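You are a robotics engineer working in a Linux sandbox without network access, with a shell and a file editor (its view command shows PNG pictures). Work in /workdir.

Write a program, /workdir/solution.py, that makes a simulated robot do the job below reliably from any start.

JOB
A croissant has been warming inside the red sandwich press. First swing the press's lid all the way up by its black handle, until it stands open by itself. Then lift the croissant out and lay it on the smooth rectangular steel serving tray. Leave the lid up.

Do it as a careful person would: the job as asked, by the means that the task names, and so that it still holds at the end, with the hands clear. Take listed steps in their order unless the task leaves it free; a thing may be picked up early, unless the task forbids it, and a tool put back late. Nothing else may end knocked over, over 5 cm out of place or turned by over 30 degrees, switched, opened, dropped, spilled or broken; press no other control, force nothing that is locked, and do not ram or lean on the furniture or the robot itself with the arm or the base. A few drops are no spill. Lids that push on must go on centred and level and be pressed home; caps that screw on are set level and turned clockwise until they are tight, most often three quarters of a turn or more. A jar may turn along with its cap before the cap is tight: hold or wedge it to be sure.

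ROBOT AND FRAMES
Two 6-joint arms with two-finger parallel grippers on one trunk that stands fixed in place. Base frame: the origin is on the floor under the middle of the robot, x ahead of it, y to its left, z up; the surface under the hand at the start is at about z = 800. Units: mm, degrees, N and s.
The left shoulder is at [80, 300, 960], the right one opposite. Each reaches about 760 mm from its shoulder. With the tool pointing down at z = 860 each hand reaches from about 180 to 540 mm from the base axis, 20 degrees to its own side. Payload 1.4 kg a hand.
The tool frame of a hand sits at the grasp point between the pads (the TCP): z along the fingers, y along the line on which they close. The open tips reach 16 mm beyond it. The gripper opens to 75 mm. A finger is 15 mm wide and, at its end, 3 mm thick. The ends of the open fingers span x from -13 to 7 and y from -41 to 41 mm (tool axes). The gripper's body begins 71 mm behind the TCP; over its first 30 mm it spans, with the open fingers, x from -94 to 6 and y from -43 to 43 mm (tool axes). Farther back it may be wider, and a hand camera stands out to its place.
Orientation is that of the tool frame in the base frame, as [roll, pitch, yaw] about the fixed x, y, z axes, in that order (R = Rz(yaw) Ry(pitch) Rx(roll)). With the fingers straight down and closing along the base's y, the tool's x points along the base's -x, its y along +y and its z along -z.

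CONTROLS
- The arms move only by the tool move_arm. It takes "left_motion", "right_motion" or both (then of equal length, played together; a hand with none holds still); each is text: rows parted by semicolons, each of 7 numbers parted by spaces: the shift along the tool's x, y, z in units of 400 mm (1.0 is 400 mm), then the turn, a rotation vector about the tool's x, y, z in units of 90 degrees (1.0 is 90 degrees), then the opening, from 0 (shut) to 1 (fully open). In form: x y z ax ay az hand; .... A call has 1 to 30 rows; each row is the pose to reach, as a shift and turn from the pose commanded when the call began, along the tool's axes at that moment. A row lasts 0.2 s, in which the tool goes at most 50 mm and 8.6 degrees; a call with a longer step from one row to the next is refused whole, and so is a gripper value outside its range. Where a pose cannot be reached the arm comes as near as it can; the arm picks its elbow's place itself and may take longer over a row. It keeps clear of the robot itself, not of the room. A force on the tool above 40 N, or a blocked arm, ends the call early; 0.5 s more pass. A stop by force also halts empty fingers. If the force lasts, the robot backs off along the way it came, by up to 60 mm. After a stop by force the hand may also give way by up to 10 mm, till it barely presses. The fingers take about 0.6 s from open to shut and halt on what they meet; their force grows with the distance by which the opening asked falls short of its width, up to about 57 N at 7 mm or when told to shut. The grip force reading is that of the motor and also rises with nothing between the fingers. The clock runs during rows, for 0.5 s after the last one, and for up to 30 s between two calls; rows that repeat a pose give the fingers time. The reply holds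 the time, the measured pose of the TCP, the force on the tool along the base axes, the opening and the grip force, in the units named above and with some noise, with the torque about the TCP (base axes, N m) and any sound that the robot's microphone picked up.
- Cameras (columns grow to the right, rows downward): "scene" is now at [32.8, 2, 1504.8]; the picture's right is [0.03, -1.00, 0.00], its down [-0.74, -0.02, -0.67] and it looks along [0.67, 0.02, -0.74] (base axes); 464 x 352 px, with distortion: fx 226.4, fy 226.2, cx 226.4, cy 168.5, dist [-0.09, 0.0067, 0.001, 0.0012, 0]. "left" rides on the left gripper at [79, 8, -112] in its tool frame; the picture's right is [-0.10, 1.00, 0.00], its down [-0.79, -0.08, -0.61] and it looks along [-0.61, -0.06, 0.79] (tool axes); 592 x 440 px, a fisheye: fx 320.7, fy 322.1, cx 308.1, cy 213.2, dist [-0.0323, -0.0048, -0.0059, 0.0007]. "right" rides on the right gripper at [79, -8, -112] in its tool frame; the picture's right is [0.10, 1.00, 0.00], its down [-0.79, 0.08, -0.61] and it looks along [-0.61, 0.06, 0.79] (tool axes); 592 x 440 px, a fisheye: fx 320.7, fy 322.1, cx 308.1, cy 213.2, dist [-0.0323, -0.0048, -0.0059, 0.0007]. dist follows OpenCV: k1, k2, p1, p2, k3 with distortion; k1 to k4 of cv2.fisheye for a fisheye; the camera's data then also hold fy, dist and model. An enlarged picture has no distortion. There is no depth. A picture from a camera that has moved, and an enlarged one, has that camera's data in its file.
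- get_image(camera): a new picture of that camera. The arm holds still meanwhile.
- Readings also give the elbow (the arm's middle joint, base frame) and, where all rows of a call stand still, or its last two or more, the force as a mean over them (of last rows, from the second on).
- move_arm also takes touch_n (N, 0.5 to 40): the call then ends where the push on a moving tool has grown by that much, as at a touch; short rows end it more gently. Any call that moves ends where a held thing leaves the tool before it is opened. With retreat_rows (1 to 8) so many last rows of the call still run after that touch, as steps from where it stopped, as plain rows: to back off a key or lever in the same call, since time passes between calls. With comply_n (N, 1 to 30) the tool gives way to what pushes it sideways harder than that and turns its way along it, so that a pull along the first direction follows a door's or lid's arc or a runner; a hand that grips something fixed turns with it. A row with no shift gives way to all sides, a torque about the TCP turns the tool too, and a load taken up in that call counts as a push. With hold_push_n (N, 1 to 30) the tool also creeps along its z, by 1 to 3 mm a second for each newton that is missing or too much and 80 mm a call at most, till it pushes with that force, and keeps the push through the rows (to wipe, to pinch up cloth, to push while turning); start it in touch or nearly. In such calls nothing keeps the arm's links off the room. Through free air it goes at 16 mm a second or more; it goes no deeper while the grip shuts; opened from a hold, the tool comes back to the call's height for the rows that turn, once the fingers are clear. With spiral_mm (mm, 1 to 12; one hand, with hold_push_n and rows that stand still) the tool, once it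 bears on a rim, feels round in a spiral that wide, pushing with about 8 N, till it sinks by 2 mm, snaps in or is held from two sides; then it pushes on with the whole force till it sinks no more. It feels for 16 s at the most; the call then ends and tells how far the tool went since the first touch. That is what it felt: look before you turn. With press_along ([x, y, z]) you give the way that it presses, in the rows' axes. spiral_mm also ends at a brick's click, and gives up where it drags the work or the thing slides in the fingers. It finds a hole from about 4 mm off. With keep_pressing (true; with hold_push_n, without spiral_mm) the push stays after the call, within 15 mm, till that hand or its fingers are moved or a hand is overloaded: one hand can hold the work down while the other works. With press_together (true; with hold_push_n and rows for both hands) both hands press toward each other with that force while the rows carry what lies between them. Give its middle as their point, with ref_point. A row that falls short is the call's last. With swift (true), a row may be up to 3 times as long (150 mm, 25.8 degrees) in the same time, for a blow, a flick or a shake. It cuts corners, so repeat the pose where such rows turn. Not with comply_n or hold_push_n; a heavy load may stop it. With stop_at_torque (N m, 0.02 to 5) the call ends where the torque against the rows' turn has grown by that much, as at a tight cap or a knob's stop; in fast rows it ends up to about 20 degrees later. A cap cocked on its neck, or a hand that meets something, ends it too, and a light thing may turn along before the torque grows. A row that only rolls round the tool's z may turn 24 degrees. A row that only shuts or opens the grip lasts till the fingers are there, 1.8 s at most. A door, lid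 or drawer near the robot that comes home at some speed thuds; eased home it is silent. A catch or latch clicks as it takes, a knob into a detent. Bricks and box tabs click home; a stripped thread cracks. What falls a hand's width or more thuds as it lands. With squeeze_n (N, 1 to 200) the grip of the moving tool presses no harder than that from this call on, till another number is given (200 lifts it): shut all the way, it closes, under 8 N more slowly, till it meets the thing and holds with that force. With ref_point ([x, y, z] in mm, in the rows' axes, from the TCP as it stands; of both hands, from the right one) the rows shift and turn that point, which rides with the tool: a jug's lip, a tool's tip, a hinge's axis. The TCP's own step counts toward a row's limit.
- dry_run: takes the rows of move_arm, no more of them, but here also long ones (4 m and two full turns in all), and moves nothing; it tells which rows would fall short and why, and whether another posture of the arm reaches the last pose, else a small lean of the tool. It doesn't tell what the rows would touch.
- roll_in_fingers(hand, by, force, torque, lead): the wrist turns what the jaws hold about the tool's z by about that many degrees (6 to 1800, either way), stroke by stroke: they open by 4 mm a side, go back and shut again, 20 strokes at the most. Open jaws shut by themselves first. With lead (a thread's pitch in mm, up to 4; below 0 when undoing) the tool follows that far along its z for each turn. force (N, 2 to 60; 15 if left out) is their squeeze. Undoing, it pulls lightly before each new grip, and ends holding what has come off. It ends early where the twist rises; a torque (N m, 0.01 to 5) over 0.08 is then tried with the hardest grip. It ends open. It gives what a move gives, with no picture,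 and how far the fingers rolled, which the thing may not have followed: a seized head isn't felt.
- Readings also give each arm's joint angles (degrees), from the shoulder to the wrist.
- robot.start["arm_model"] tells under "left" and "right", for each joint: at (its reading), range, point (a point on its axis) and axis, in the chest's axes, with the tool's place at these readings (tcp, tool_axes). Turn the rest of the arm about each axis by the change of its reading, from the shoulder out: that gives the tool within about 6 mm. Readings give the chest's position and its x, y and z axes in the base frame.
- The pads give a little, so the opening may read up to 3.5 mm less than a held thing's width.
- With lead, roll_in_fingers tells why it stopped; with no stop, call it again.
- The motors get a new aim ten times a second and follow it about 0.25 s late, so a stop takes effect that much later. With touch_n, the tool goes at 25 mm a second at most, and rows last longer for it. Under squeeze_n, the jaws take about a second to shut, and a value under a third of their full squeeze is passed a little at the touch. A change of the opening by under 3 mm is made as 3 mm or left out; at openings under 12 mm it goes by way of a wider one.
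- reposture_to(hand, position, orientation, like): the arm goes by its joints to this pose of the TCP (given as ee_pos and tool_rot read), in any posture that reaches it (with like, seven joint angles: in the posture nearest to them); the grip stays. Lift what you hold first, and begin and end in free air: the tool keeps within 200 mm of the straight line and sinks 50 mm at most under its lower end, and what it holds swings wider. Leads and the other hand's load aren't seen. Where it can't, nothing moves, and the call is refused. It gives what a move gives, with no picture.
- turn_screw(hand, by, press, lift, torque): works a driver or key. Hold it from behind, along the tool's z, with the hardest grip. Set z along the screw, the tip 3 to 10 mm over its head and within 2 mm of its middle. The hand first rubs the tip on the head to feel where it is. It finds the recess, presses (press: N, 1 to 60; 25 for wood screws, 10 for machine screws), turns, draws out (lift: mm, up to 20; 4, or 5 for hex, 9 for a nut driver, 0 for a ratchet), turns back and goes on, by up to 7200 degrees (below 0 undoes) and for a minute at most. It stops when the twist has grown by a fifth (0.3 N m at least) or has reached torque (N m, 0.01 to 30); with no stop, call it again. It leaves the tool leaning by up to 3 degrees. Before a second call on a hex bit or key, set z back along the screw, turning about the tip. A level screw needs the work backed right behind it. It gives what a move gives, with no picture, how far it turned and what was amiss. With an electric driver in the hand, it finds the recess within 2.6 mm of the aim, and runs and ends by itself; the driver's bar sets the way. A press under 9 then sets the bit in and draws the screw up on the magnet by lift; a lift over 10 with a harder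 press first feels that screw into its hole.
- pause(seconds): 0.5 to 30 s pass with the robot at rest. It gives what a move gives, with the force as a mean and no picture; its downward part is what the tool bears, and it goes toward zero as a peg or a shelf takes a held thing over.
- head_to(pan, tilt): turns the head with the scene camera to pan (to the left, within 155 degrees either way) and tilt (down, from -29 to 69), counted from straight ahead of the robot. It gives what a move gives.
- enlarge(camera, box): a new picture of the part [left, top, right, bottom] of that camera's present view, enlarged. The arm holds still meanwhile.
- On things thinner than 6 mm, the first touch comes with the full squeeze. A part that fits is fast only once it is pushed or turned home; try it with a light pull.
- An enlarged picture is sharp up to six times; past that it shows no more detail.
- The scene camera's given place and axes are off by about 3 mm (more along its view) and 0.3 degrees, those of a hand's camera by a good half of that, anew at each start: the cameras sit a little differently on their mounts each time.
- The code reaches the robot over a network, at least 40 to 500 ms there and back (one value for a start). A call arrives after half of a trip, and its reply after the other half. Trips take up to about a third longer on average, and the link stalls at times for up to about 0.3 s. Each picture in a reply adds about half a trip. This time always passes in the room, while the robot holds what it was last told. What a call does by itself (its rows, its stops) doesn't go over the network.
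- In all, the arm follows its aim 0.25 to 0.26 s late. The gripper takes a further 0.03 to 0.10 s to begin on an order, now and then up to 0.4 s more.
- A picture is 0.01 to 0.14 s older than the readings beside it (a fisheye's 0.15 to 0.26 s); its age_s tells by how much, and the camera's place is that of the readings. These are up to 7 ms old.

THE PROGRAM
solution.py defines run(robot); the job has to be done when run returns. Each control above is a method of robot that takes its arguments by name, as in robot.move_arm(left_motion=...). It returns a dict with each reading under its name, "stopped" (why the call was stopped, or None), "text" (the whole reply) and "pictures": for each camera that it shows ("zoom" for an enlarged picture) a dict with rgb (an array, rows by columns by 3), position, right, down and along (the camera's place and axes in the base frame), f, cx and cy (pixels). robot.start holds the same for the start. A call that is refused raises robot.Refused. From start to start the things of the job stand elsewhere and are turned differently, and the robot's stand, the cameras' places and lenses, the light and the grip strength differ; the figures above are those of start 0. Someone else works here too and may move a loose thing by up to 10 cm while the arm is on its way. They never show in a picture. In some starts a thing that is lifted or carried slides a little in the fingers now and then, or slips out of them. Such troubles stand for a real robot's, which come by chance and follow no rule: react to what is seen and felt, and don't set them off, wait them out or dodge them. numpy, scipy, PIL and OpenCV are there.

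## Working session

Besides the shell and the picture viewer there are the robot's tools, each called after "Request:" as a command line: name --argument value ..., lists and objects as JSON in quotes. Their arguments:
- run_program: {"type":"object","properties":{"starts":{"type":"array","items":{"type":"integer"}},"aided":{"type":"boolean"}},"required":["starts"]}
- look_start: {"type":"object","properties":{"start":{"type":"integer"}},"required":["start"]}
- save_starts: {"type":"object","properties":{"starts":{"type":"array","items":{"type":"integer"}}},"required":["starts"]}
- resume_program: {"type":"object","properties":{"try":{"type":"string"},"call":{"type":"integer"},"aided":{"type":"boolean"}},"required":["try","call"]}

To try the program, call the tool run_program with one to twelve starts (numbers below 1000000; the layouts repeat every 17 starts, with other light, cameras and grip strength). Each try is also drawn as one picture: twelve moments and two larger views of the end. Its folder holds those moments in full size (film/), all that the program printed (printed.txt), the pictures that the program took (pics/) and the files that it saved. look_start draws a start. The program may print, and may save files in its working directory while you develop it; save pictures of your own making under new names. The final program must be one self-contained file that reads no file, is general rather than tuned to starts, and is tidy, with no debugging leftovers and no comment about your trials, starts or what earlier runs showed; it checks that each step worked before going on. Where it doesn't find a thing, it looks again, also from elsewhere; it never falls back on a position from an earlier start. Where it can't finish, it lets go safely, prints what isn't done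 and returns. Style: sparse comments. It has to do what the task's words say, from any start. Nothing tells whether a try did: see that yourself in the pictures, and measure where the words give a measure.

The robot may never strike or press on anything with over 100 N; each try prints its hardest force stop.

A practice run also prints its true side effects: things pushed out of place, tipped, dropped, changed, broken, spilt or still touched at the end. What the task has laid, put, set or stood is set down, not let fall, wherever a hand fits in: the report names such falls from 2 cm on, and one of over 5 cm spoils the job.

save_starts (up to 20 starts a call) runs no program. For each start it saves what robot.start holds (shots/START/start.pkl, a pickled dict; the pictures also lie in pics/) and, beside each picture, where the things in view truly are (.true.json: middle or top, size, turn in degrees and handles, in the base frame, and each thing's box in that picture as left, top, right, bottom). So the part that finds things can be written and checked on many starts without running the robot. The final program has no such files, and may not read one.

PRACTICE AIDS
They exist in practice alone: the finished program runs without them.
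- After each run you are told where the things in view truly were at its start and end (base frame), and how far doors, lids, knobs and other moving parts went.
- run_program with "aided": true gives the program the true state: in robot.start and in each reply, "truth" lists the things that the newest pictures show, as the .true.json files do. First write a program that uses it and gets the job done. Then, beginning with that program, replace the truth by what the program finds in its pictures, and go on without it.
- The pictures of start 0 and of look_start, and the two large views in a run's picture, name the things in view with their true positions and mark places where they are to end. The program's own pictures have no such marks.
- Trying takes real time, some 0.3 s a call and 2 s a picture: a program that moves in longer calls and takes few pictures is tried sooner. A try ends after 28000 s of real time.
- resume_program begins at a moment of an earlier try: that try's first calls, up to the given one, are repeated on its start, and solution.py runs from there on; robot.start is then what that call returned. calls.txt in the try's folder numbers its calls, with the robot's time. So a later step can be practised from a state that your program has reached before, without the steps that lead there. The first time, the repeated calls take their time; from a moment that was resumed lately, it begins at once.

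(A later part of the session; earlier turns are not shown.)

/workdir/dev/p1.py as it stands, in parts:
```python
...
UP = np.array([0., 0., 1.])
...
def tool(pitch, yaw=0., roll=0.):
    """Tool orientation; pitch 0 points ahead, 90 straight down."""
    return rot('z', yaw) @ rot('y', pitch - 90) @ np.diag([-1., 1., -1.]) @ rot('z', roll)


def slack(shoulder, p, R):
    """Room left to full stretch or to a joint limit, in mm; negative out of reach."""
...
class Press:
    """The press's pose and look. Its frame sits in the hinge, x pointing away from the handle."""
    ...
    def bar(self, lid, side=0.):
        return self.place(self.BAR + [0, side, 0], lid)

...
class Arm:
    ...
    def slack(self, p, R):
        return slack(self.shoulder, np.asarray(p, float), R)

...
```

Request:
run_program --starts '[5,27,21]' --aided true

```text
start 5: the program ran to its end; ended at 178 s after 158 calls; force stops 0; side effects: press is still touched; wholemeal croissant is still touched; picture: runs/009_start5/film.png
truly, at the start (base frame, mm): sandwich press plate middle [545.0, 90.0, 903.0], turned to 4.3 degrees (shut 0.0, open 100.0); serving tray middle [442.0, -222.0, 807.0], turned -99.0 degrees; ham and cheese sandwich middle [340.0, 330.0, 815.0]; syrup bottle middle [470.0, -470.0, 920.0], turned -180.0 degrees; sandwich press switch middle [429.0, -20.0, 828.0], turned to -7.0 degrees (shut -7.0, open 7.0); sandwich press middle [566.0, 90.0, 834.0], turned -90.0 degrees; cream key middle [565.0, 465.0, 1085.0], slid to -0.0 (shut 0.0, open 4.0); power switch of the cream whipper middle [559.0, 595.0, 1000.0], turned to 90.0 degrees (shut 0.0, open 90.0); highball middle [742.0, -370.0, 1145.0], turned -105.0 degrees
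truly, at the end (base frame, mm): sandwich press plate middle [734.0, 83.0, 1006.0], turned to 100.0 degrees (shut 0.0, open 100.0); wholemeal croissant middle [455.0, 102.0, 868.0]; serving tray middle [442.0, -222.0, 807.0], turned -99.0 degrees; sandwich press middle [571.0, 93.0, 834.0], turned -94.0 degrees; sandwich press switch middle [428.0, -8.0, 828.0], turned to -7.0 degrees (shut -7.0, open 7.0); ham and cheese sandwich middle [340.0, 330.0, 815.0]; cream key middle [565.0, 465.0, 1085.0], slid to -0.0 (shut 0.0, open 4.0); power switch of the cream whipper middle [559.0, 595.0, 1000.0], turned to 90.0 degrees (shut 0.0, open 90.0)
truly, parts that move: sandwich press plate turns from 0 (shut) to 100 (open) degrees: 4.3 at the start, 3.2 to 100 on the way, 100 at the end; sandwich press switch turns from -7 (shut) to 7 (open) degrees: -7 at the start, -7 to -7 on the way, -7 at the end; cream key slides from 0 (shut) to 4 (open) mm: -0 at the start, -0 to -0 on the way, -0 at the end; power switch of the cream whipper turns from 0 (shut) to 90 (open) degrees: 90 at the start, 90 to 90 on the way, 90 at the end; cream well lid turns from 0 (shut) to 88 (open) degrees: -0 at the start, -0 to -0 on the way, -0 at the end
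Not done: I cannot find the serving tray

start 27: the program ran to its end; ended at 129 s after 115 calls; force stops 0; side effects: none; picture: runs/009_start27/film.png
truly, at the start (base frame, mm): sandwich press plate middle [545.0, 190.0, 903.0], turned to 4.3 degrees (shut 0.0, open 100.0); wholemeal croissant middle [517.0, 190.0, 869.0]; serving tray middle [539.0, -169.0, 807.0], turned -68.0 degrees; ham and cheese sandwich middle [340.0, 430.0, 815.0]; syrup bottle middle [470.0, -370.0, 920.0], turned -180.0 degrees; sandwich press switch middle [429.0, 80.0, 828.0], turned to -7.0 degrees (shut -7.0, open 7.0); sandwich press middle [566.0, 190.0, 834.0], turned -90.0 degrees; cream key middle [565.0, 565.0, 1085.0], slid to -0.0 (shut 0.0, open 4.0)
truly, at the end (base frame, mm): sandwich press plate middle [729.0, 190.0, 1006.0], turned to 100.0 degrees (shut 0.0, open 100.0); wholemeal croissant middle [475.0, 156.0, 874.0]; serving tray middle [539.0, -169.0, 807.0], turned -68.0 degrees; sandwich press middle [566.0, 190.0, 834.0], turned -90.0 degrees; sandwich press switch middle [429.0, 80.0, 828.0], turned to -7.0 degrees (shut -7.0, open 7.0); ham and cheese sandwich middle [340.0, 430.0, 815.0]; cream key middle [565.0, 565.0, 1085.0], slid to -0.0 (shut 0.0, open 4.0)
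truly, parts that move: sandwich press plate turns from 0 (shut) to 100 (open) degrees: 4.3 at the start, 4.3 to 100 on the way, 100 at the end; sandwich press switch turns from -7 (shut) to 7 (open) degrees: -7 at the start, -7 to -7 on the way, -7 at the end; cream key slides from 0 (shut) to 4 (open) mm: -0 at the start, -0 to -0 on the way, -0 at the end; cream well lid turns from 0 (shut) to 88 (open) degrees: -0 at the start, -0 to -0 on the way, -0 at the end
Not done: I cannot find the serving tray

start 21: the program ran to its end; ended at 98 s after 76 calls; force stops 0; side effects: none; picture: runs/009_start21/film.png
truly, at the start (base frame, mm): sandwich press plate middle [595.0, 190.0, 903.0], turned to 4.3 degrees (shut 0.0, open 100.0); wholemeal croissant middle [567.0, 190.0, 869.0]; serving tray middle [539.0, -157.0, 807.0], turned -81.0 degrees; ham and cheese sandwich middle [390.0, 430.0, 815.0]; syrup bottle middle [520.0, -370.0, 920.0], turned -180.0 degrees; sandwich press switch middle [479.0, 80.0, 828.0], turned to -7.0 degrees (shut -7.0, open 7.0); sandwich press middle [616.0, 190.0, 834.0], turned -90.0 degrees
truly, at the end (base frame, mm): sandwich press plate middle [780.0, 189.0, 1006.0], turned to 100.0 degrees (shut 0.0, open 100.0); wholemeal croissant middle [507.0, -186.0, 819.0]; serving tray middle [535.0, -154.0, 807.0], turned -82.0 degrees; ham and cheese sandwich middle [390.0, 430.0, 815.0]; syrup bottle middle [520.0, -370.0, 920.0], turned -180.0 degrees; sandwich press switch middle [479.0, 81.0, 828.0], turned to -7.0 degrees (shut -7.0, open 7.0); sandwich press middle [617.0, 190.0, 834.0], turned -90.0 degrees; cream key middle [615.0, 565.0, 1085.0], slid to -0.0 (shut 0.0, open 4.0)
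truly, parts that move: sandwich press plate turns from 0 (shut) to 100 (open) degrees: 4.3 at the start, 4.2 to 100 on the way, 100 at the end; sandwich press switch turns from -7 (shut) to 7 (open) degrees: -7 at the start, -7 to -7 on the way, -7 at the end; cream key slides from 0 (shut) to 4 (open) mm: -0 at the start, -0 to -0 on the way, -0 at the end; cream well lid turns from 0 (shut) to 88 (open) degrees: -0 at the start, -0 to -0 on the way, -0 at the end
Done: the lid stands open and the croissant lies on the tray.
```

```bash
cd /workdir; grep -v 'swing\|see_press' runs/009_start5/log.txt | cut -c1-175 | sed -n '12,125p'
```

```text
  pic 6 open_lid.take_handle
    match_hand [ -4.9  11.2 -17.1] [ 6.  -1.3 -5.8] 0.87
l take_handle.travel t12 p [319.5 134.  972.5] lead [  5.  -11.7  16.8] [-6.2  1.2  6.2] F [-1.  2.  0.] w 52.9 sl -26  ['left hand out of reach, approached as far as the arm 
    match_press [679.4  93.8   0.1   4.2] 0.95
  pic 8 open_lid.take_handle
    match_hand [ -6.4  10.8 -16.8] [ 5.9 -1.5 -6.3] 0.87
l take_handle.steer t14 p [327.6 133.8 969.3] lead [ 28.6 -13.2 -26. ] [-5.3  1.5  5.5] F [-2. -0.  1.] w 52.9 sl -15  ['left hand out of reach, approached as far as the arm c
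l take_handle.steer t14 p [334.5 132.1 965.5] lead [ 50.4 -24.6 -48.1] [-9.4  3.3 10.8] F [-2.  3. -1.] w 52.9 sl -32  ['left hand out of reach, approached as far as the arm c
l take_handle.steer t16 p [370.6 129.1 932.3] lead [ 78.5 -31.  -63.4] [-11.8   3.6  13.3] F [-4.  1.  2.] w 52.9 sl -38  ['left hand out of reach, approached as far as the ar
l take_handle.steer t17 p [379.8 126.8 928.3] lead [ 97.5 -35.  -74.6] [-13.6   4.   15.6] F [-3.  0.  1.] w 52.9 sl -44  ['left hand out of reach, approached as far as the ar
l open_lid.take_handle t20 p [378.6 126.1 924. ] lead [ 98.7 -34.3 -70.3] [-14.    2.8  16.1] F [-1.  1.  1.] w 22.7 sl -44  
l do.open_lid t31 p [ 481.1   69.7 1171.5] lead [0.4 0.5 0. ] [0.  0.  0.1] F [-0. -0.  0.] w 48.9 sl 16  
l open_lid.withdraw t32 p [ 408.7   79.6 1208. ] lead [-3.1  1.3  0.2] [-0.1 -0.1  0.4] F [ 3. -0.  1.] w 48.9 sl 9  
l withdraw.travel t37 p [228.8 376.7 958.9] lead [1.2 3.3 1.1] [ 0.3  0.4 -0.3] F [-2. -3. -2.] w 74.8 sl 40  
    match_press [675.8  95.3   1.2   4.1] 0.93
l take_handle.travel t40 p [313.6 134.  972.4] lead [ 1.7 -6.1 -0.3] [-1.3 -1.6  2.2] F [0. 3. 1.] w 51.3 sl -7  ['left hand out of reach, approached as far as the arm can: ro
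    match_press [675.6  96.1   1.4   4. ] 0.94
  pic 11 open_lid.take_handle
    match_hand [ -5.7   7.  -14.6] [ 6.4 -0.7 -5.3] 0.88
l take_handle.travel t42 p [315.  134.9 972.1] lead [  5.6 -14.7  13.9] [-7.5 -0.9  7.7] F [-1. -2.  0.] w 51.3 sl -31  ['left hand out of reach, approached as far as the arm 
    match_press [675.6  96.2   1.4   4. ] 0.94
  pic 13 open_lid.take_handle
    match_hand [ -6.7   5.9 -14.8] [ 6.4 -0.8 -5.5] 0.88
l take_handle.steer t43 p [319.7 133.1 974.2] lead [ 31.8 -12.1 -34.3] [-6.5 -0.   7.3] F [-2. -0.  2.] w 51.3 sl -18  ['left hand out of reach, approached as far as the arm c
l take_handle.steer t44 p [323.  134.  968.2] lead [ 60.2 -25.1 -62.5] [-12.8  -0.5  14.1] F [ 2. -5.  3.] w 51.3 sl -39  ['left hand out of reach, approached as far as the ar
l take_handle.steer t45 p [348.4 128.9 949.8] lead [106.1 -30.7 -98.1] [-17.1  -0.2  18.7] F [-2.  0.  2.] w 51.3 sl -48  ['left hand out of reach, approached as far as the ar
l take_handle.steer t46 p [366.9 127.  936.1] lead [ 133.4  -34.4 -120.1] [-19.8   0.5  22.3] F [-1. -0.  2.] w 51.3 sl -58  ['left hand out of reach, approached as far as the
l open_lid.take_handle t50 p [359.5 125.7 924.9] lead [ 140.8  -33.1 -108.9] [-20.3  -1.6  23.9] F [-3.  1.  1.] w 0.0 sl -58  
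l do.open_lid t52 p [363.9 128.7 929.1] lead [ 136.4  -36.1 -113.1] [-20.   -0.8  22.9] F [-3.  0. -1.] w 49.1 sl -58  
l open_lid.withdraw t53 p [360.7 129.4 936.5] lead [ 67.2 -37.9 -75.9] [-20.   -0.2  22.8] F [ 1. -2.  2.] w 49.1 sl -74  ['left hand out of reach, approached as far as the ar
l withdraw.travel t54 p [334.2 148.3 967.3] lead [-104.2  231.7   -7.3] [ 41.5  47.7 -64.7] F [ 1. -1. -5.] w 75.1 sl 40  ['left hand out of reach, approached as far as the ar
    match_press [675.9  96.4   1.4   3.4] 0.94
l take_handle.travel t56 p [329.5 143.1 968.9] lead [-14.7 -15.8  -0.7] [ 2.  -0.3 -0.1] F [ 1. -3.  2.] w 54.3 sl -9  ['left hand out of reach, approached as far as the arm c
    match_press [675.9  96.3   1.4   3.4] 0.94
  pic 16 open_lid.take_handle ('croissant', [514.0, 89.0, 868.0], '')
    match_hand [ -2.9   2.7 -13.6] [ 6.9  0.3 -3.9] 0.89
l take_handle.travel t58 p [329.9 142.8 969.2] lead [-12.2 -18.1  12.6] [-4.5 -0.6  3.8] F [-0. -1. -1.] w 54.3 sl -26  ['left hand out of reach, approached as far as the arm 
    match_press [675.9  96.4   1.4   3.4] 0.94
  pic 18 open_lid.take_handle
    match_hand [ -3.5   1.9 -13.9] [ 6.9  0.3 -4.1] 0.89
l take_handle.steer t59 p [335. 141. 970.] lead [ 12.7 -14.9 -35.1] [-3.6  0.2  3.5] F [-2. -1.  3.] w 54.3 sl -14  ['left hand out of reach, approached as far as the arm can:
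l take_handle.steer t60 p [338.1 141.5 962.4] lead [ 22.2 -30.2 -62.6] [-6.8  0.5  6.8] F [-1. -1.  2.] w 54.3 sl -28  ['left hand out of reach, approached as far as the arm c
l take_handle.steer t62 p [384.4 132.3 909.2] lead [ 28.9 -35.2 -61.8] [-7.8  0.2  7.6] F [-4.  2.  1.] w 54.3 sl -30  ['left hand out of reach, approached as far as the arm c
l take_handle.steer t62 p [388.1 130.7 909.2] lead [ 31.8 -38.6 -61. ] [-8.8 -0.2  8.4] F [-4.  2.  1.] w 54.3 sl -32  ['left hand out of reach, approached as far as the arm c
l open_lid.take_handle t66 p [388.5 130.5 908.9] lead [ 31.4 -38.4 -60.7] [-7.5 -0.3  7.8] F [-2. -1.  1.] w 21.1 sl -32  
    match_press [675.3  96.7   1.   84.7] 0.74
    match_press [681.6  93.5  -1.8  94. ] 0.79
    match_press [685.   91.   -3.3  96.3] 0.8
l do.open_lid t86 p [ 717.7   76.8 1206. ] lead [ 21.6  51.7 -23.4] [-9.6 -5.1  7. ] F [-4.  2. -4.] w 48.9 sl 45  
l open_lid.withdraw t88 p [ 628.2   91.8 1229.4] lead [ 27.3  43.9 -59.1] [-8.4 -0.4  8.2] F [ 8. -1.  3.] w 48.9 sl 52  
l withdraw.travel t92 p [233.3 379.1 960.3] lead [-3.3  0.9 -0.3] [0.2 1.7 0.2] F [3. 1. 2.] w 74.8 sl 40  
    match_press [685.2  89.8  -3.9  97.7] 0.77
    match_press [685.3  89.9  -3.9  97.8] 0.77
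  pic 24 search.spot_croissant
    match_croissant [521.1 100.1 873.   -4.1] 0.86
  pic 25 search.spot_croissant
    match_croissant [521.1  98.8 873.   -4.4] 0.93
  pic 26 spot_tray.tray_match
    match_tray [ 440.8 -211.7] 82.0 0.67
    plan_pick left 8 [521.2  99.8 875.8] [ -2.6 -34.1 -94. ] [ -7.2 -93.7  34.2]
    plan_lay left 540 [ 401.3 -195.9  826.6] [ 45.5 -11.8 -88.3] [88.6 16.4 43.4]
    plan_pick right 409 [518.4  91.8 883.1] [ 21.4  55.9 -80.1] [  5.6 -82.6 -56.1]
    plan_lay right 30 [ 434.3 -216.2  831.1] [ 41.2 -43.4 -80.1] [-76.9  30.6 -56.1]
    plan_pick left 8 [521.2  99.8 875.8] [ -2.6 -34.1 -94. ] [ -7.2 -93.7  34.2]
l pick.travel t98 p [522.2 110.  955.1] lead [-0.2 -0.4 -8.4] [0.  1.6 0.1] F [-3. -0. -1.] w 74.8 sl 12  
  pic 27 pick.sight
    match_hand [-10.    0.6   4.9] [-0.1  0.1 -5.6] 0.88
    plan_pick left 1 [521.2  99.5 875.5] [ -2.  -25.8 -96.6] [ -7.4 -96.3  25.9]
l pick.steer t99 p [532.4 108.3 917.3] lead [ -0.5   1.8 -11.7] [0.7 1.3 0.2] F [0. 0. 1.] w 74.8 sl 23  
  pic 28 pick.sight
    match_hand [-10.9  -1.4   4.1] [-0.2  0.2 -8.7] 0.9
l pick.steer t100 p [530.8 108.3 881.7] lead [1.3 1.5 5.2] [ 0.5 -0.8  0.4] F [ 2. -0. -1.] w 74.8 sl 20  
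l pick.steer t102 p [532.8 108.2 897.6] lead [1.1 1.4 6.1] [ 0.5 -0.5  0.2] F [ 6. -0. -1.] w 74.8 sl 20  
  pic 29 pick.sight ('croissant', [524.0, 96.0, 872.0], '')
    match_hand [-11.2  -1.9   2.7] [-0.3  0.3 -9.4] 0.91
l pick.steer t103 p [534.4 104.1 890.6] lead [-0.6  1.7 -0.2] [0.7 0.4 0.4] F [ 6. -1.  1.] w 74.8 sl 18  
l pick.steer t104 p [532.9 100.6 882.6] lead [ -1.1   2.4 -10. ] [0.6 1.2 0.4] F [-2.  1.  1.] w 74.8 sl 16  
l pick.steer t105 p [533.8 101.5 878.6] lead [ -2.5   2.3 -15.8] [0.7 1.8 0.2] F [-9.  3.  2.] w 74.8 sl 17  
l pick.steer t106 p [533.9 100.8 878.9] lead [ -4.    2.8 -21.8] [0.7 2.4 0.1] F [1. 0. 6.] w 74.8 sl 17  
l serve.pick t110 p [529.8 100.8 877.2] lead [  0.1   2.8 -20.1] [1.3 1.1 0. ] F [-3.  2.  4.] w 45.1 sl 17  
l pick.steer t112 p [529.7 102.  889.4] lead [ 0.2  1.6 -6.3] [0.7 0.8 0. ] F [-10.   3.  -1.] w 41.6 sl 17  
l pick.steer t113 p [529.8 101.9 897.8] lead [ 0.2  0.5 -0.9] [-0.1  0.4 -0. ] F [ 3. -1.  0.] w 38.1 sl 17  
  pic 30 g.holds_croissant ('croissant', [522.0, 97.0, 890.0], '')
    holds_croissant left True
  pic 31 spot_tray.tray_match ('croissant', [521.0, 97.0, 890.0], '')
    match_tray [ 440.8 -211.7] 82.0 0.68
    plan_lay left 465 [ 403.2 -187.4  832. ] [ 41.4 -18.  -89.3] [90.6 17.6 38.4]
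l carry.travel t116 p [489.4 100.1 898.5] lead [ -75.  -285.6  -37.2] [-16.8  -0.6  94.1] F [ 7. -2.  0.] w 37.8 sl 9  ['left hand out of reach, approached as far as the arm c
  pic 32 g.holds_croissant ('croissant', [481.0, 94.0, 890.0], '')
    holds_croissant left True
  pic 33 lay.tray_match ('croissant', [481.0, 94.0, 889.0], '')
    match_tray [ 440.5 -214.2] 82.0 0.81
l set_down.steer t117 p [487.9 100.9 897.2] lead [ -73.5 -286.4  -41.9] [-16.7  -0.7  93.7] F [ 5. -2. -0.] w 37.8 sl 10  ['left hand out of reach, approached as far as the ar
l set_down.steer t118 p [487.7 101.4 896.9] lead [-146.7 -573.4  -83.5] [  29.7    1.2 -167.1] F [ 6.  0. -1.] w 37.8 sl -381  ['left hand out of reach, approached as far as t
l lay.set_down t119 p [490.  101.6 895.1] lead [-149.  -573.6  -89.7] [  30.5    1.1 -167. ] F [ 0. -1. -0.] w 37.8 sl -380  
l lay.set_down t120 p [492.8 100.7 894.9] lead [-151.8 -572.7  -95. ] [  31.6    0.8 -166.8] F [-0.  0.  0.] w 37.8 sl -380  
l lay.set_down t121 p [494.5 100.6 890.4] lead [-153.5 -572.6  -96. ] [  31.6    0.9 -166.9] F [-2. -0.  1.] w 37.8 sl -379  
l lay.set_down t122 p [495.8 100.9 884.1] lead [-154.8 -572.9  -95.2] [  31.3    1.1 -167. ] F [ 2. -2.  1.] w 37.8 sl -379  
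l lay.set_down t122 p [498.1 100.4 880.1] lead [-157.1 -572.4  -96.7] [  31.6    0.9 -166.9] F [-3.  0.  1.] w 37.8 sl -379  
l lay.set_down t123 p [499.3 100.  878.1] lead [-158.3 -572.  -100.2] [  31.7    0.6 -166.9] F [-3.  0.  3.] w 37.8 sl -379  
l lay.set_down t124 p [499.3  99.7 877.6] lead [-158.3 -571.7 -105.2] [  31.4   -0.3 -167. ] F [-5.  2.  3.] w 37.8 sl -378  
l lay.set_down t126 p [512.2  99.1 880.6] lead [-171.2 -571.1 -108.2] [  36.1   -0.9 -166.8] F [-3.  1.  1.] w 74.8 sl -378  
l do.serve t127 p [512.2  99.1 880.6] lead [-171.2 -571.1 -108.2] [  36.1   -0.9 -166.8] F [-4.  0.  1.] w 74.8 sl -378  
l serve.withdraw t128 p [491.9  94.7 881.7] lead [-157.3 -549.1  -52.3] [  29.1    0.  -166.9] F [-0.  1. -3.] w 74.8 sl -364  ['left hand out of reach, approached as far as t
l withdraw.travel t132 p [231.  377.6 963.7] lead [-1.   2.4 -3.7] [ 0.7  1.2 -0.1] F [ 2. -0.  2.] w 74.8 sl 40  
    match_press [685.7  89.8  -3.9  97.6] 0.71
  pic 35 search.spot_croissant
    match_croissant [459.1  99.4 873.   33. ] 0.77
  pic 36 search.spot_croissant
    match_croissant [459.8  98.5 873.   32.6] 0.89
  pic 37 spot_tray.tray_match
    match_tray [ 436.3 -211.9] 84.0 0.67
    plan_pick left 44 [459.4  98.7 876.6] [  9.1  -4.5 -99.5] [-53.3  84.2  -8.7]
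    plan_lay left 701 [ 386.8 -196.1  829.7] [ 22.3 -19.  -95.6] [-58.2 -81.2   2.6]
```

View /workdir/runs/009_start5/film.png

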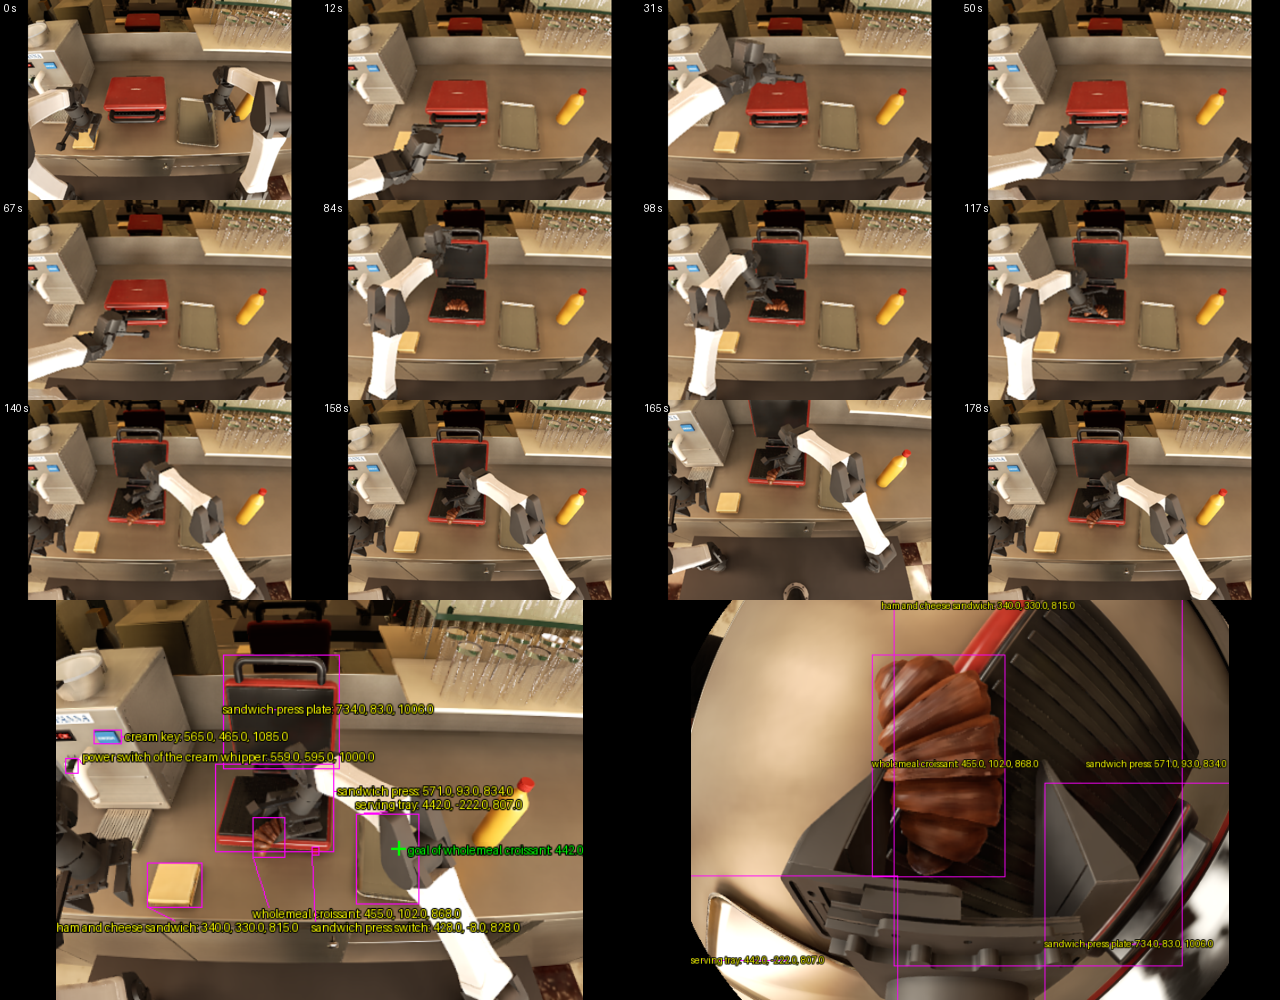

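```bash
cd /workdir; grep -o "^[lr] [a-z_.]* t[0-9]*\|\['left hand out.*\|\['right hand out.*" runs/009_start5/log.txt | grep -B1 "hand out" | grep -v '^--' | paste - - | sed -n '1,3p;18,24p' | cut -c1-700; echo; grep -v 'swing\|see_press\|match_press' runs/009_start27/log.txt | cut -c1-420 | sed -n '22,62p'
```

```text
l take_handle.travel t12	['left hand out of reach, approached as far as the arm can: row 1 (row 1: joint 6 at its end (1 is at the shoulder); short by 10.0 mm and 4.0 degrees)']
l take_handle.steer t14	['left hand out of reach, approached as far as the arm can: row 1 (row 1: joint 6 at its end (1 is at the shoulder); short by 8.0 mm and 2.0 degrees)']
l take_handle.steer t14	['left hand out of reach, approached as far as the arm can: row 1 (row 1: joint 6 at its end (1 is at the shoulder); short by 7.0 mm and 2.0 degrees)']
l take_handle.steer t62	['left hand out of reach, approached as far as the arm can: row 6 (row 6: joint 6 at its end (1 is at the shoulder); short by 6.0 mm and 1.0 degrees)']
l take_handle.steer t62	['left hand out of reach, approached as far as the arm can: row 1 (row 1: joint 6 at its end (1 is at the shoulder); short by 4.0 mm and 1.0 degrees)']
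l carry.travel t116	['left hand out of reach, approached as far as the arm can: row 3 (row 3: joint 6 at its end (1 is at the shoulder); short by 8.0 mm and 2.0 degrees)']
l set_down.steer t117	['left hand out of reach, approached as far as the arm can: row 1 (row 1: joint 6 at its end (1 is at the shoulder); short by 12.0 mm and 4.0 degrees)']
l set_down.steer t118	['left hand out of reach, approached as far as the arm can: row 1 (row 1: joint 6 at its end (1 is at the shoulder); short by 10.0 mm and 4.0 degrees)']
l serve.withdraw t128	['left hand out of reach, approached as far as the arm can: row 2 (row 2: joint 6 at its end (1 is at the shoulder); short by 11.0 mm and 1.0 degrees)']

    match_croissant [524.4 192.9 873.   -0.7] 0.88
  pic 15 search.spot_croissant
    match_croissant [524.8 192.3 873.   -0.5] 0.95
  pic 16 spot_tray.tray_match
    match_tray [ 540.3 -158.9] 114.0 0.62
    plan_pick left 1 [524.8 193.  875.5] [ -0.2 -25.9 -96.6] [ -0.9 -96.6  25.9]
    plan_lay left 890 [ 503.5 -152.4  828.5] [ 49.1 -15.4 -85.8] [83.  38.4 40.6]
    plan_pick right 1280 [511.5 174.1 895.7] [ 41.5  57.  -70.9] [ 45.3 -80.5 -38.2]
    plan_lay right 90 [ 527.5 -153.1  843.7] [ 52.8 -46.7 -70.9] [-84.5 -37.4 -38.2]
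    plan_pick left 1 [524.8 193.  875.5] [ -0.2 -25.9 -96.6] [ -0.9 -96.6  25.9]
l pick.travel t55 p [527.  199.2 949.9] lead [-2.2 -2.6 -2.9] [-0.4  1.3 -0.1] F [-11.   1.  -3.] w 74.5 sl 10  
  pic 17 pick.sight
    match_hand [-12.4   1.4  -2.8] [ 0.   0.1 -1.9] 0.93
    plan_pick left 9 [524.6 193.  877.2] [  5.  -17.4 -98.3] [ -1.8 -98.5  17.3]
l pick.steer t56 p [532.4 198.6 918.9] lead [ 0.1 -1.7  2.5] [ 0.1 -0.4 -0.1] F [8. 1. 1.] w 74.5 sl 25  
l pick.steer t57 p [534.9 199.4 921.4] lead [-0.1 -1.6  5.3] [ 0.5 -0.9 -0.1] F [ 5. -0.  0.] w 74.5 sl 28  
  pic 18 pick.sight
    match_hand [-9.9  1.9 -3.1] [ 0.1  0.1 -1.7] 0.92
l pick.steer t58 p [533.2 197.  908.1] lead [-0.2 -2.6  5. ] [ 0.6 -0.8 -0.1] F [11. -1.  1.] w 74.5 sl 36  
  pic 19 pick.sight ('croissant', [519.0, 190.0, 874.0], '')
    match_hand [-7.2  3.  -2.8] [ 0.2  0.2 -1.3] 0.93
l pick.steer t60 p [531.1 190.4 891.6] lead [-0.1 -0.9  5.3] [ 0.7 -0.8 -0.2] F [7. 0. 1.] w 74.5 sl 44  
l pick.steer t60 p [530.8 190.2 883.8] lead [ 0.8 -1.   1.5] [ 0.3 -0.4 -0.2] F [ 8. -0. -0.] w 74.5 sl 45  
l pick.steer t61 p [531.6 190.6 883.8] lead [ 1.  -1.6 -2.3] [ 0.1 -0.  -0.3] F [-5.  1. -1.] w 74.5 sl 45  
l pick.steer t62 p [532.4 189.7 882.7] lead [ 0.3 -1.3 -5. ] [-0.   0.4 -0. ] F [-1.  1.  0.] w 74.5 sl 45  
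l serve.pick t67 p [532.6 189.8 882.6] lead [ 0.1 -1.4 -4.9] [-0.   0.4 -0.1] F [-5.  1.  0.] w 38.5 sl 45  
l pick.steer t68 p [531.2 190.2 901.3] lead [ 1.5 -1.8  2.4] [-0.1 -0.4 -0.2] F [-11.   1.  -2.] w 38.5 sl 38  
l pick.steer t69 p [533.2 189.4 905.6] lead [ 0.9 -1.4  5.4] [-0.2 -0.7 -0.2] F [-2.  1. -2.] w 38.5 sl 37  
  pic 20 g.holds_croissant ('croissant', [524.0, 189.0, 894.0], '')
    holds_croissant left True
  pic 21 spot_tray.tray_match ('croissant', [524.0, 189.0, 894.0], '')
    match_tray [ 539.3 -156.6] 114.0 0.62
    plan_lay left 978 [ 500.9 -148.   833.4] [ 46.7 -19.7 -86.2] [84.6 38.2 37.2]
l carry.travel t72 p [485.9 155.8 901.9] lead [  22.2 -306.9  -33.7] [-26.4   1.9  90.3] F [ 6.  0. -0.] w 35.0 sl 10  ['left hand out of reach, approached as far as the arm can: row 6 (row 6: joint 6 at its end (1 is at the shoulder); short by 8.0 mm and 3.0 degrees)']
  pic 22 g.holds_croissant ('croissant', [483.0, 158.0, 889.0], '')
    holds_croissant left True
  pic 23 lay.tray_match
    match_tray [ 539.3 -156.6] 114.0 0.73
l set_down.steer t74 p [486.4 155.6 902.2] lead [  21.7 -306.7  -40. ] [-26.3   1.8  89.7] F [ 7. -1. -0.] w 35.0 sl 12  ['left hand out of reach, approached as far as the arm can: row 1 (row 1: joint 6 at its end (1 is at the shoulder); short by 12.0 mm and 4.0 degrees)']
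l set_down.steer t74 p [485.7 156.  901.4] lead [  44.1 -613.7  -79.1] [  48.6   -3.4 -166.1] F [ 5. -1. -1.] w 35.0 sl -398  ['left hand out of reach, approached as far as the arm can: row 1 (row 1: joint 6 at its end (1 is at the shoulder); short by 11.0 mm and 3.0 degrees)']
l lay.set_down t75 p [489.2 155.2 901.1] lead [  40.6 -612.9  -86.8] [  49.8   -3.6 -165.7] F [-2.  1. -1.] w 35.0 sl -397  
```

```bash
cd /workdir; grep -v 'swing\|see_press\|match_press' runs/009_start21/log.txt | cut -c1-170 | sed -n '16,80p'; python - <<'E'
import pickle
st=pickle.load(open('/workdir/shots/5/start.pkl','rb')); print([j['range'] for j in st['arm_model']['left']['joints']] if 'joints' in st['arm_model']['left'] else st['arm_model']['left'])
E
```

```text
l open_lid.take_handle t21 p [449.6 229.9 895.8] lead [1.2 1.4 0.7] [ 0.4 -0.2 -0.1] F [-0. -2.  0.] w 20.3 sl 40  
l do.open_lid t44 p [ 795.4  226.8 1171.2] lead [ 2.9  2.3 -6.5] [-0.3 -0.   0. ] F [-0. -2. -0.] w 49.1 sl 6  
l open_lid.withdraw t46 p [ 718.4  230.7 1140.1] lead [-3.7  0.8  9.4] [ 0.  -0.9 -0. ] F [10. -1.  0.] w 49.1 sl 59  
l withdraw.travel t50 p [233.8 379.4 962.8] lead [-3.8  0.6 -2.8] [-0.   0.9  0. ] F [ 2. -0.  2.] w 75.0 sl 40  
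  pic 14 search.spot_croissant
    match_croissant [566.3 192.1 873.   -1.3] 0.88
  pic 15 search.spot_croissant
    match_croissant [565.8 191.5 873.   -1.1] 0.95
  pic 16 spot_tray.tray_match
    match_tray [ 535.3 -163.7] 98.0 0.65
    plan_pick left 36 [565.2 192.6 879.2] [  9.9 -17.6 -97.9] [ -3.8 -98.4  17.3]
    plan_lay left 692 [ 495.4 -176.4  831.7] [ 26.7 -43.8 -85.8] [-47.7 -83.4  27.8]
    plan_pick right None
    plan_pick left 36 [565.2 192.6 879.2] [  9.9 -17.6 -97.9] [ -3.8 -98.4  17.3]
l pick.travel t56 p [557.2 194.5 955. ] lead [ 0.4 -4.3 -4.6] [-0.2  0.7  0.1] F [-3.  1. -1.] w 75.0 sl 9  
  pic 17 pick.sight
    match_hand [-3.1  2.8  3.6] [-0.  -0.1  0.8] 0.95
    plan_pick left 37 [565.2 193.3 879.6] [  9.6 -26.1 -96.1] [ -4.6 -96.5  25.7]
l pick.steer t58 p [564.7 197.8 920.7] lead [-0.3  0.1 -6.1] [-0.2  0.9 -0.1] F [-11.  -2.  -1.] w 75.0 sl 17  
  pic 18 pick.sight
    match_hand [-4.   0.6  4.1] [-0.1 -0.1  0.6] 0.95
l pick.steer t60 p [566.5 198.9 904.2] lead [-0.3  1.2 -7.9] [-0.1  1.  -0.1] F [ 0. -0.  2.] w 75.0 sl 21  
  pic 19 pick.sight
    match_hand [-4.7  0.5  3. ] [-0.1 -0.2  0.4] 0.95
l pick.steer t62 p [569.8 196.3 888.6] lead [-1.4  0.9 -8.4] [-0.   1.   0.2] F [ 7. -0.  2.] w 75.0 sl 23  
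l pick.steer t63 p [570.1 196.  878.5] lead [ -1.7  -2.3 -10.3] [0.2 0.9 0. ] F [5. 1. 4.] w 75.0 sl 27  
l pick.steer t64 p [570.1 195.7 878.3] lead [ -2.   -5.1 -12.1] [ 0.4  0.7 -0.2] F [5. 2. 5.] w 75.0 sl 28  
l pick.steer t65 p [570.  195.5 878.3] lead [ -2.1  -7.8 -13.8] [ 0.5  0.7 -0.4] F [7. 4. 6.] w 75.0 sl 29  
l serve.pick t70 p [570.7 191.7 876.5] lead [ -2.8  -4.  -12. ] [ 0.3  1.1 -0.3] F [-3.  1.  3.] w 37.4 sl 29  
l pick.steer t72 p [567.2 189.4 892.6] lead [ 0.7 -1.7 -2.1] [ 0.3  0.1 -0. ] F [4. 0. 1.] w 37.3 sl 21  
l pick.steer t73 p [569.3 190.9 897.5] lead [ 2.1 -0.9  2.9] [-0.1 -0.5  0.1] F [-5. -1. -2.] w 33.8 sl 19  
  pic 20 g.holds_croissant ('croissant', [568.0, 185.0, 892.0], '')
    holds_croissant left True
  pic 21 spot_tray.tray_match ('croissant', [568.0, 185.0, 892.0], '')
    match_tray [ 536.5 -161.4] 100.0 0.66
    plan_lay left 703 [ 497.6 -176.1  832.3] [ 23.3 -51.  -82.8] [-49.8 -79.4  34.8]
l carry.travel t78 p [ 500.  -174.1  861.6] lead [ 2.3 -2.4 -0.3] [-0.1 -0.1 -0. ] F [-9.  8. -1.] w 33.8 sl 11  
  pic 22 g.holds_croissant ('croissant', [497.0, -180.0, 854.0], '')
    holds_croissant left True
  pic 23 lay.tray_match ('croissant', [497.0, -180.0, 854.0], '')
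    match_tray [ 529.1 -166.5] 96.0 0.6
l set_down.steer t80 p [ 503.6 -176.7  855. ] lead [ 0.9 -2.3 -0. ] [-0.2 -0.1 -0. ] F [-14.  11.  -0.] w 33.8 sl 9  
l lay.set_down t82 p [ 503.4 -178.1  851.1] lead [ 1.1 -0.9 -4.1] [-0.3 -0.2  0. ] F [-2.  2.  1.] w 33.8 sl 10  
l lay.set_down t82 p [ 504.5 -179.   847.8] lead [ 0.   0.  -6.3] [-0.1  0.1  0.1] F [ 7. -5.  0.] w 33.8 sl 11  
l lay.set_down t83 p [ 504.2 -178.4  842.5] lead [ 0.3 -0.6 -6.5] [-0.2 -0.   0.1] F [-1.  1.  1.] w 33.8 sl 12  
l lay.set_down t84 p [ 505.3 -177.7  834.9] lead [-0.8 -1.3 -4.4] [-0.2 -0.1 -0. ] F [ 5. -4.  0.] w 33.8 sl 12  
l lay.set_down t85 p [ 505.  -179.3  830.1] lead [-0.5  0.3 -5.1] [0.1 0.3 0.1] F [ 4. -2.  1.] w 33.8 sl 13  
l lay.set_down t86 p [ 505.3 -179.9  829.6] lead [ -0.8   0.9 -10.1] [0.3 0.5 0.1] F [-4.  4.  1.] w 33.8 sl 13  
l lay.set_down t87 p [ 507.  -181.2  829.3] lead [ -2.5   2.2 -15.3] [0.7 1.  0.1] F [ 3. -2.  2.] w 33.7 sl 14  
l lay.set_down t89 p [ 518.9 -185.4  839.5] lead [-14.4   6.4 -25.5] [ 3.2  3.2 -0.8] F [-3.  2.  2.] w 74.8 sl 14  
l do.serve t90 p [ 518.9 -185.4  839.5] lead [-14.4   6.4 -25.5] [ 3.2  3.2 -0.8] F [-2.  3.  2.] w 74.8 sl 14  
l serve.withdraw t92 p [ 489.  -150.2  855.6] lead [-1.3  4.4  5.5] [ 0.1  0.  -0.3] F [ 7. -6. -1.] w 75.0 sl 26  
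l withdraw.travel t96 p [226.5 376.5 959.1] lead [3.5 3.5 0.9] [ 0.7 -0.5 -0.1] F [-2. -2. -2.] w 75.0 sl 40  
  pic 25 search.spot_croissant
    match_croissant [ 500.6 -185.3  821.   -26.1] 0.77
  pic 26 search.spot_croissant
    match_croissant [ 495.3 -185.1  821.   -27.3] 0.86
  pic 27 spot_tray.tray_match
    match_tray [ 521.9 -158. ] 98.0 0.66
{'at': [0.28, 7.81, 0.0, 118.29, 53.57, 90.54, -0.19], 'range': [[-148.0, 173.0], [-88.0, 118.0], [0.0, 0.0], [2.0, 175.0], [-88.0, 88.0], [2.0, 178.0], [-118.0, 118.0]], 'point': [[60.0, 300.0, -40.9], [80.0, 299.9, 0.0], [80.0, 299.9, 0.0], [115.9, 299.7, 261.6], [349.2, 298.6, 165.7], [389.1, 298.4, 91.9], [349.8, 298.9, 56.4]], 'axis': [[0.0, 0.0, -1.0], [0.0049, 1.0, 0.0], [0.0, 0.0, 0.0], [0.0049, 1.0, 0.0], [0.0049, 1.0, 0.0], [1.0, -0.0049, 0.0058], [-0.0058, -0.0093, 0.9999]], 'slides': [False, False, False, False, False, False, False], 'tcp': [306.6, 300.5, -74.9], 'tool_axes': [[-1.0, 0.0082, -0.0057], [0.0081, 0.9999, 0.0094], [0.0058, 0.0093, -0.9999]]}
```

```bash
cd /workdir; cat > dev/k4.py <<'E'
import sys; sys.path.insert(0,'/workdir/dev')
from p1 import *
np.set_printoptions(precision=0,suppress=True,linewidth=200)
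sh=np.array([60,300,960.])
for roll,yaw,side,p0 in[(-90,0,40,30),(90,0,40,30),(90,0,40,40),(90,0,20,40),(90,0,0,40),(-90,-10,40,30)]:
  print('roll',roll,'yaw',yaw,'side',side,'pitch',p0)
  for x,y in[(683,90),(683,190),(733,140),(733,190),(683,20),(620,190)]:
    P=Press(x,y,0,4); out=[]
    def pose(lid):
        R=tool(np.interp(lid,[0,50,70,85,100],[p0,30,18,0,-16]),yaw,roll); return P.bar(lid,side)+np.interp(lid,[40,80],[14,22])*R[:,2],R
    p,R=pose(4); out=[slack(sh,p-84*R[:,2]+30*UP,R),slack(sh,p-50*R[:,2],R)]+[slack(sh,*pose(a)) for a in(4,20,50,80,90,95,98)]
    print('  ',x,y,np.array(out))
E
python dev/k4.py
```

```text
roll -90 yaw 0 side 40 pitch 30
   683 90 [ 0. 10. 20. 23. 33. 53. 58. 41. 29.]
   683 190 [24. 11. 18. 49. 51. 55. 57. 54. 42.]
   733 140 [31. 33. 38. 40. 44. 50. 22.  3. -9.]
   733 190 [34. 27. 39. 50. 52. 55. 26.  8. -5.]
   683 20 [-23. -11.   2.   7.  21.  51.  39.  22.  10.]
   620 190 [19.  0. -4. 33. 50. 55. 57. 57. 57.]
roll 90 yaw 0 side 40 pitch 30
   683 90 [70. 60. 65. 89. 94. 56. 32. 16.  4.]
   683 190 [37. 26. 32. 61. 77. 59. 54. 44. 32.]
   733 140 [ 59.  54.  64.  89.  82.  32.   5. -14. -26.]
   733 190 [ 46.  40.  51.  78.  74.  44.  16.  -2. -15.]
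   683 20 [ 70.  76.  84.  88.  79.  25.   3. -13. -24.]
   620 190 [37. 16. 14. 45. 82. 60. 53. 51. 49.]
roll 90 yaw 0 side 40 pitch 40
   683 90 [88. 76. 78. 99. 94. 56. 32. 16.  4.]
   683 190 [58. 44. 47. 72. 77. 59. 54. 44. 32.]
   733 140 [ 81.  72.  78.  95.  82.  32.   5. -14. -26.]
   733 190 [ 69.  59.  65.  84.  74.  44.  16.  -2. -15.]
   683 20 [ 88.  92.  98.  97.  79.  25.   3. -13. -24.]
   620 190 [54. 33. 28. 56. 82. 60. 53. 51. 49.]
roll 90 yaw 0 side 20 pitch 40
   683 90 [ 93.  84.  86. 104.  97.  48.  25.   8.  -3.]
   683 190 [63. 49. 52. 76. 80. 60. 53. 39. 27.]
   733 140 [ 87.  78.  84.  99.  85.  26.  -1. -19. -31.]
   733 190 [ 73.  64.  70.  88.  77.  40.  12.  -6. -19.]
   683 20 [ 87.  90.  96.  94.  67.  15.  -6. -22. -33.]
   620 190 [59. 39. 34. 61. 86. 60. 53. 50. 48.]
roll 90 yaw 0 side 0 pitch 40
   683 90 [ 91.  93.  94. 101.  96.  39.  17.   0. -11.]
   683 190 [69. 55. 57. 81. 84. 60. 51. 34. 23.]
   733 140 [ 93.  85.  90. 104.  88.  19.  -7. -25. -37.]
   733 190 [ 78.  69.  75.  93.  80.  35.   7. -11. -23.]
   683 20 [ 85.  89.  94.  92.  55.   5. -16. -32. -43.]
   620 190 [65. 46. 41. 66. 91. 61. 52. 49. 47.]
roll -90 yaw -10 side 40 pitch 30
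   683 90 [30. 23. 32. 41. 48. 55. 54. 37. 25.]
   683 190 [25. 13. 21. 52. 65. 58. 54. 46. 34.]
   733 140 [ 37.  32.  45.  55.  58.  44.  16.  -3. -16.]
   733 190 [ 36.  30.  43.  65.  65.  47.  18.  -1. -14.]
   683 20 [ 9. 16. 23. 26. 37. 54. 38. 20.  9.]
   620 190 [22.  0. -2. 35. 65. 58. 54. 52. 51.]
```

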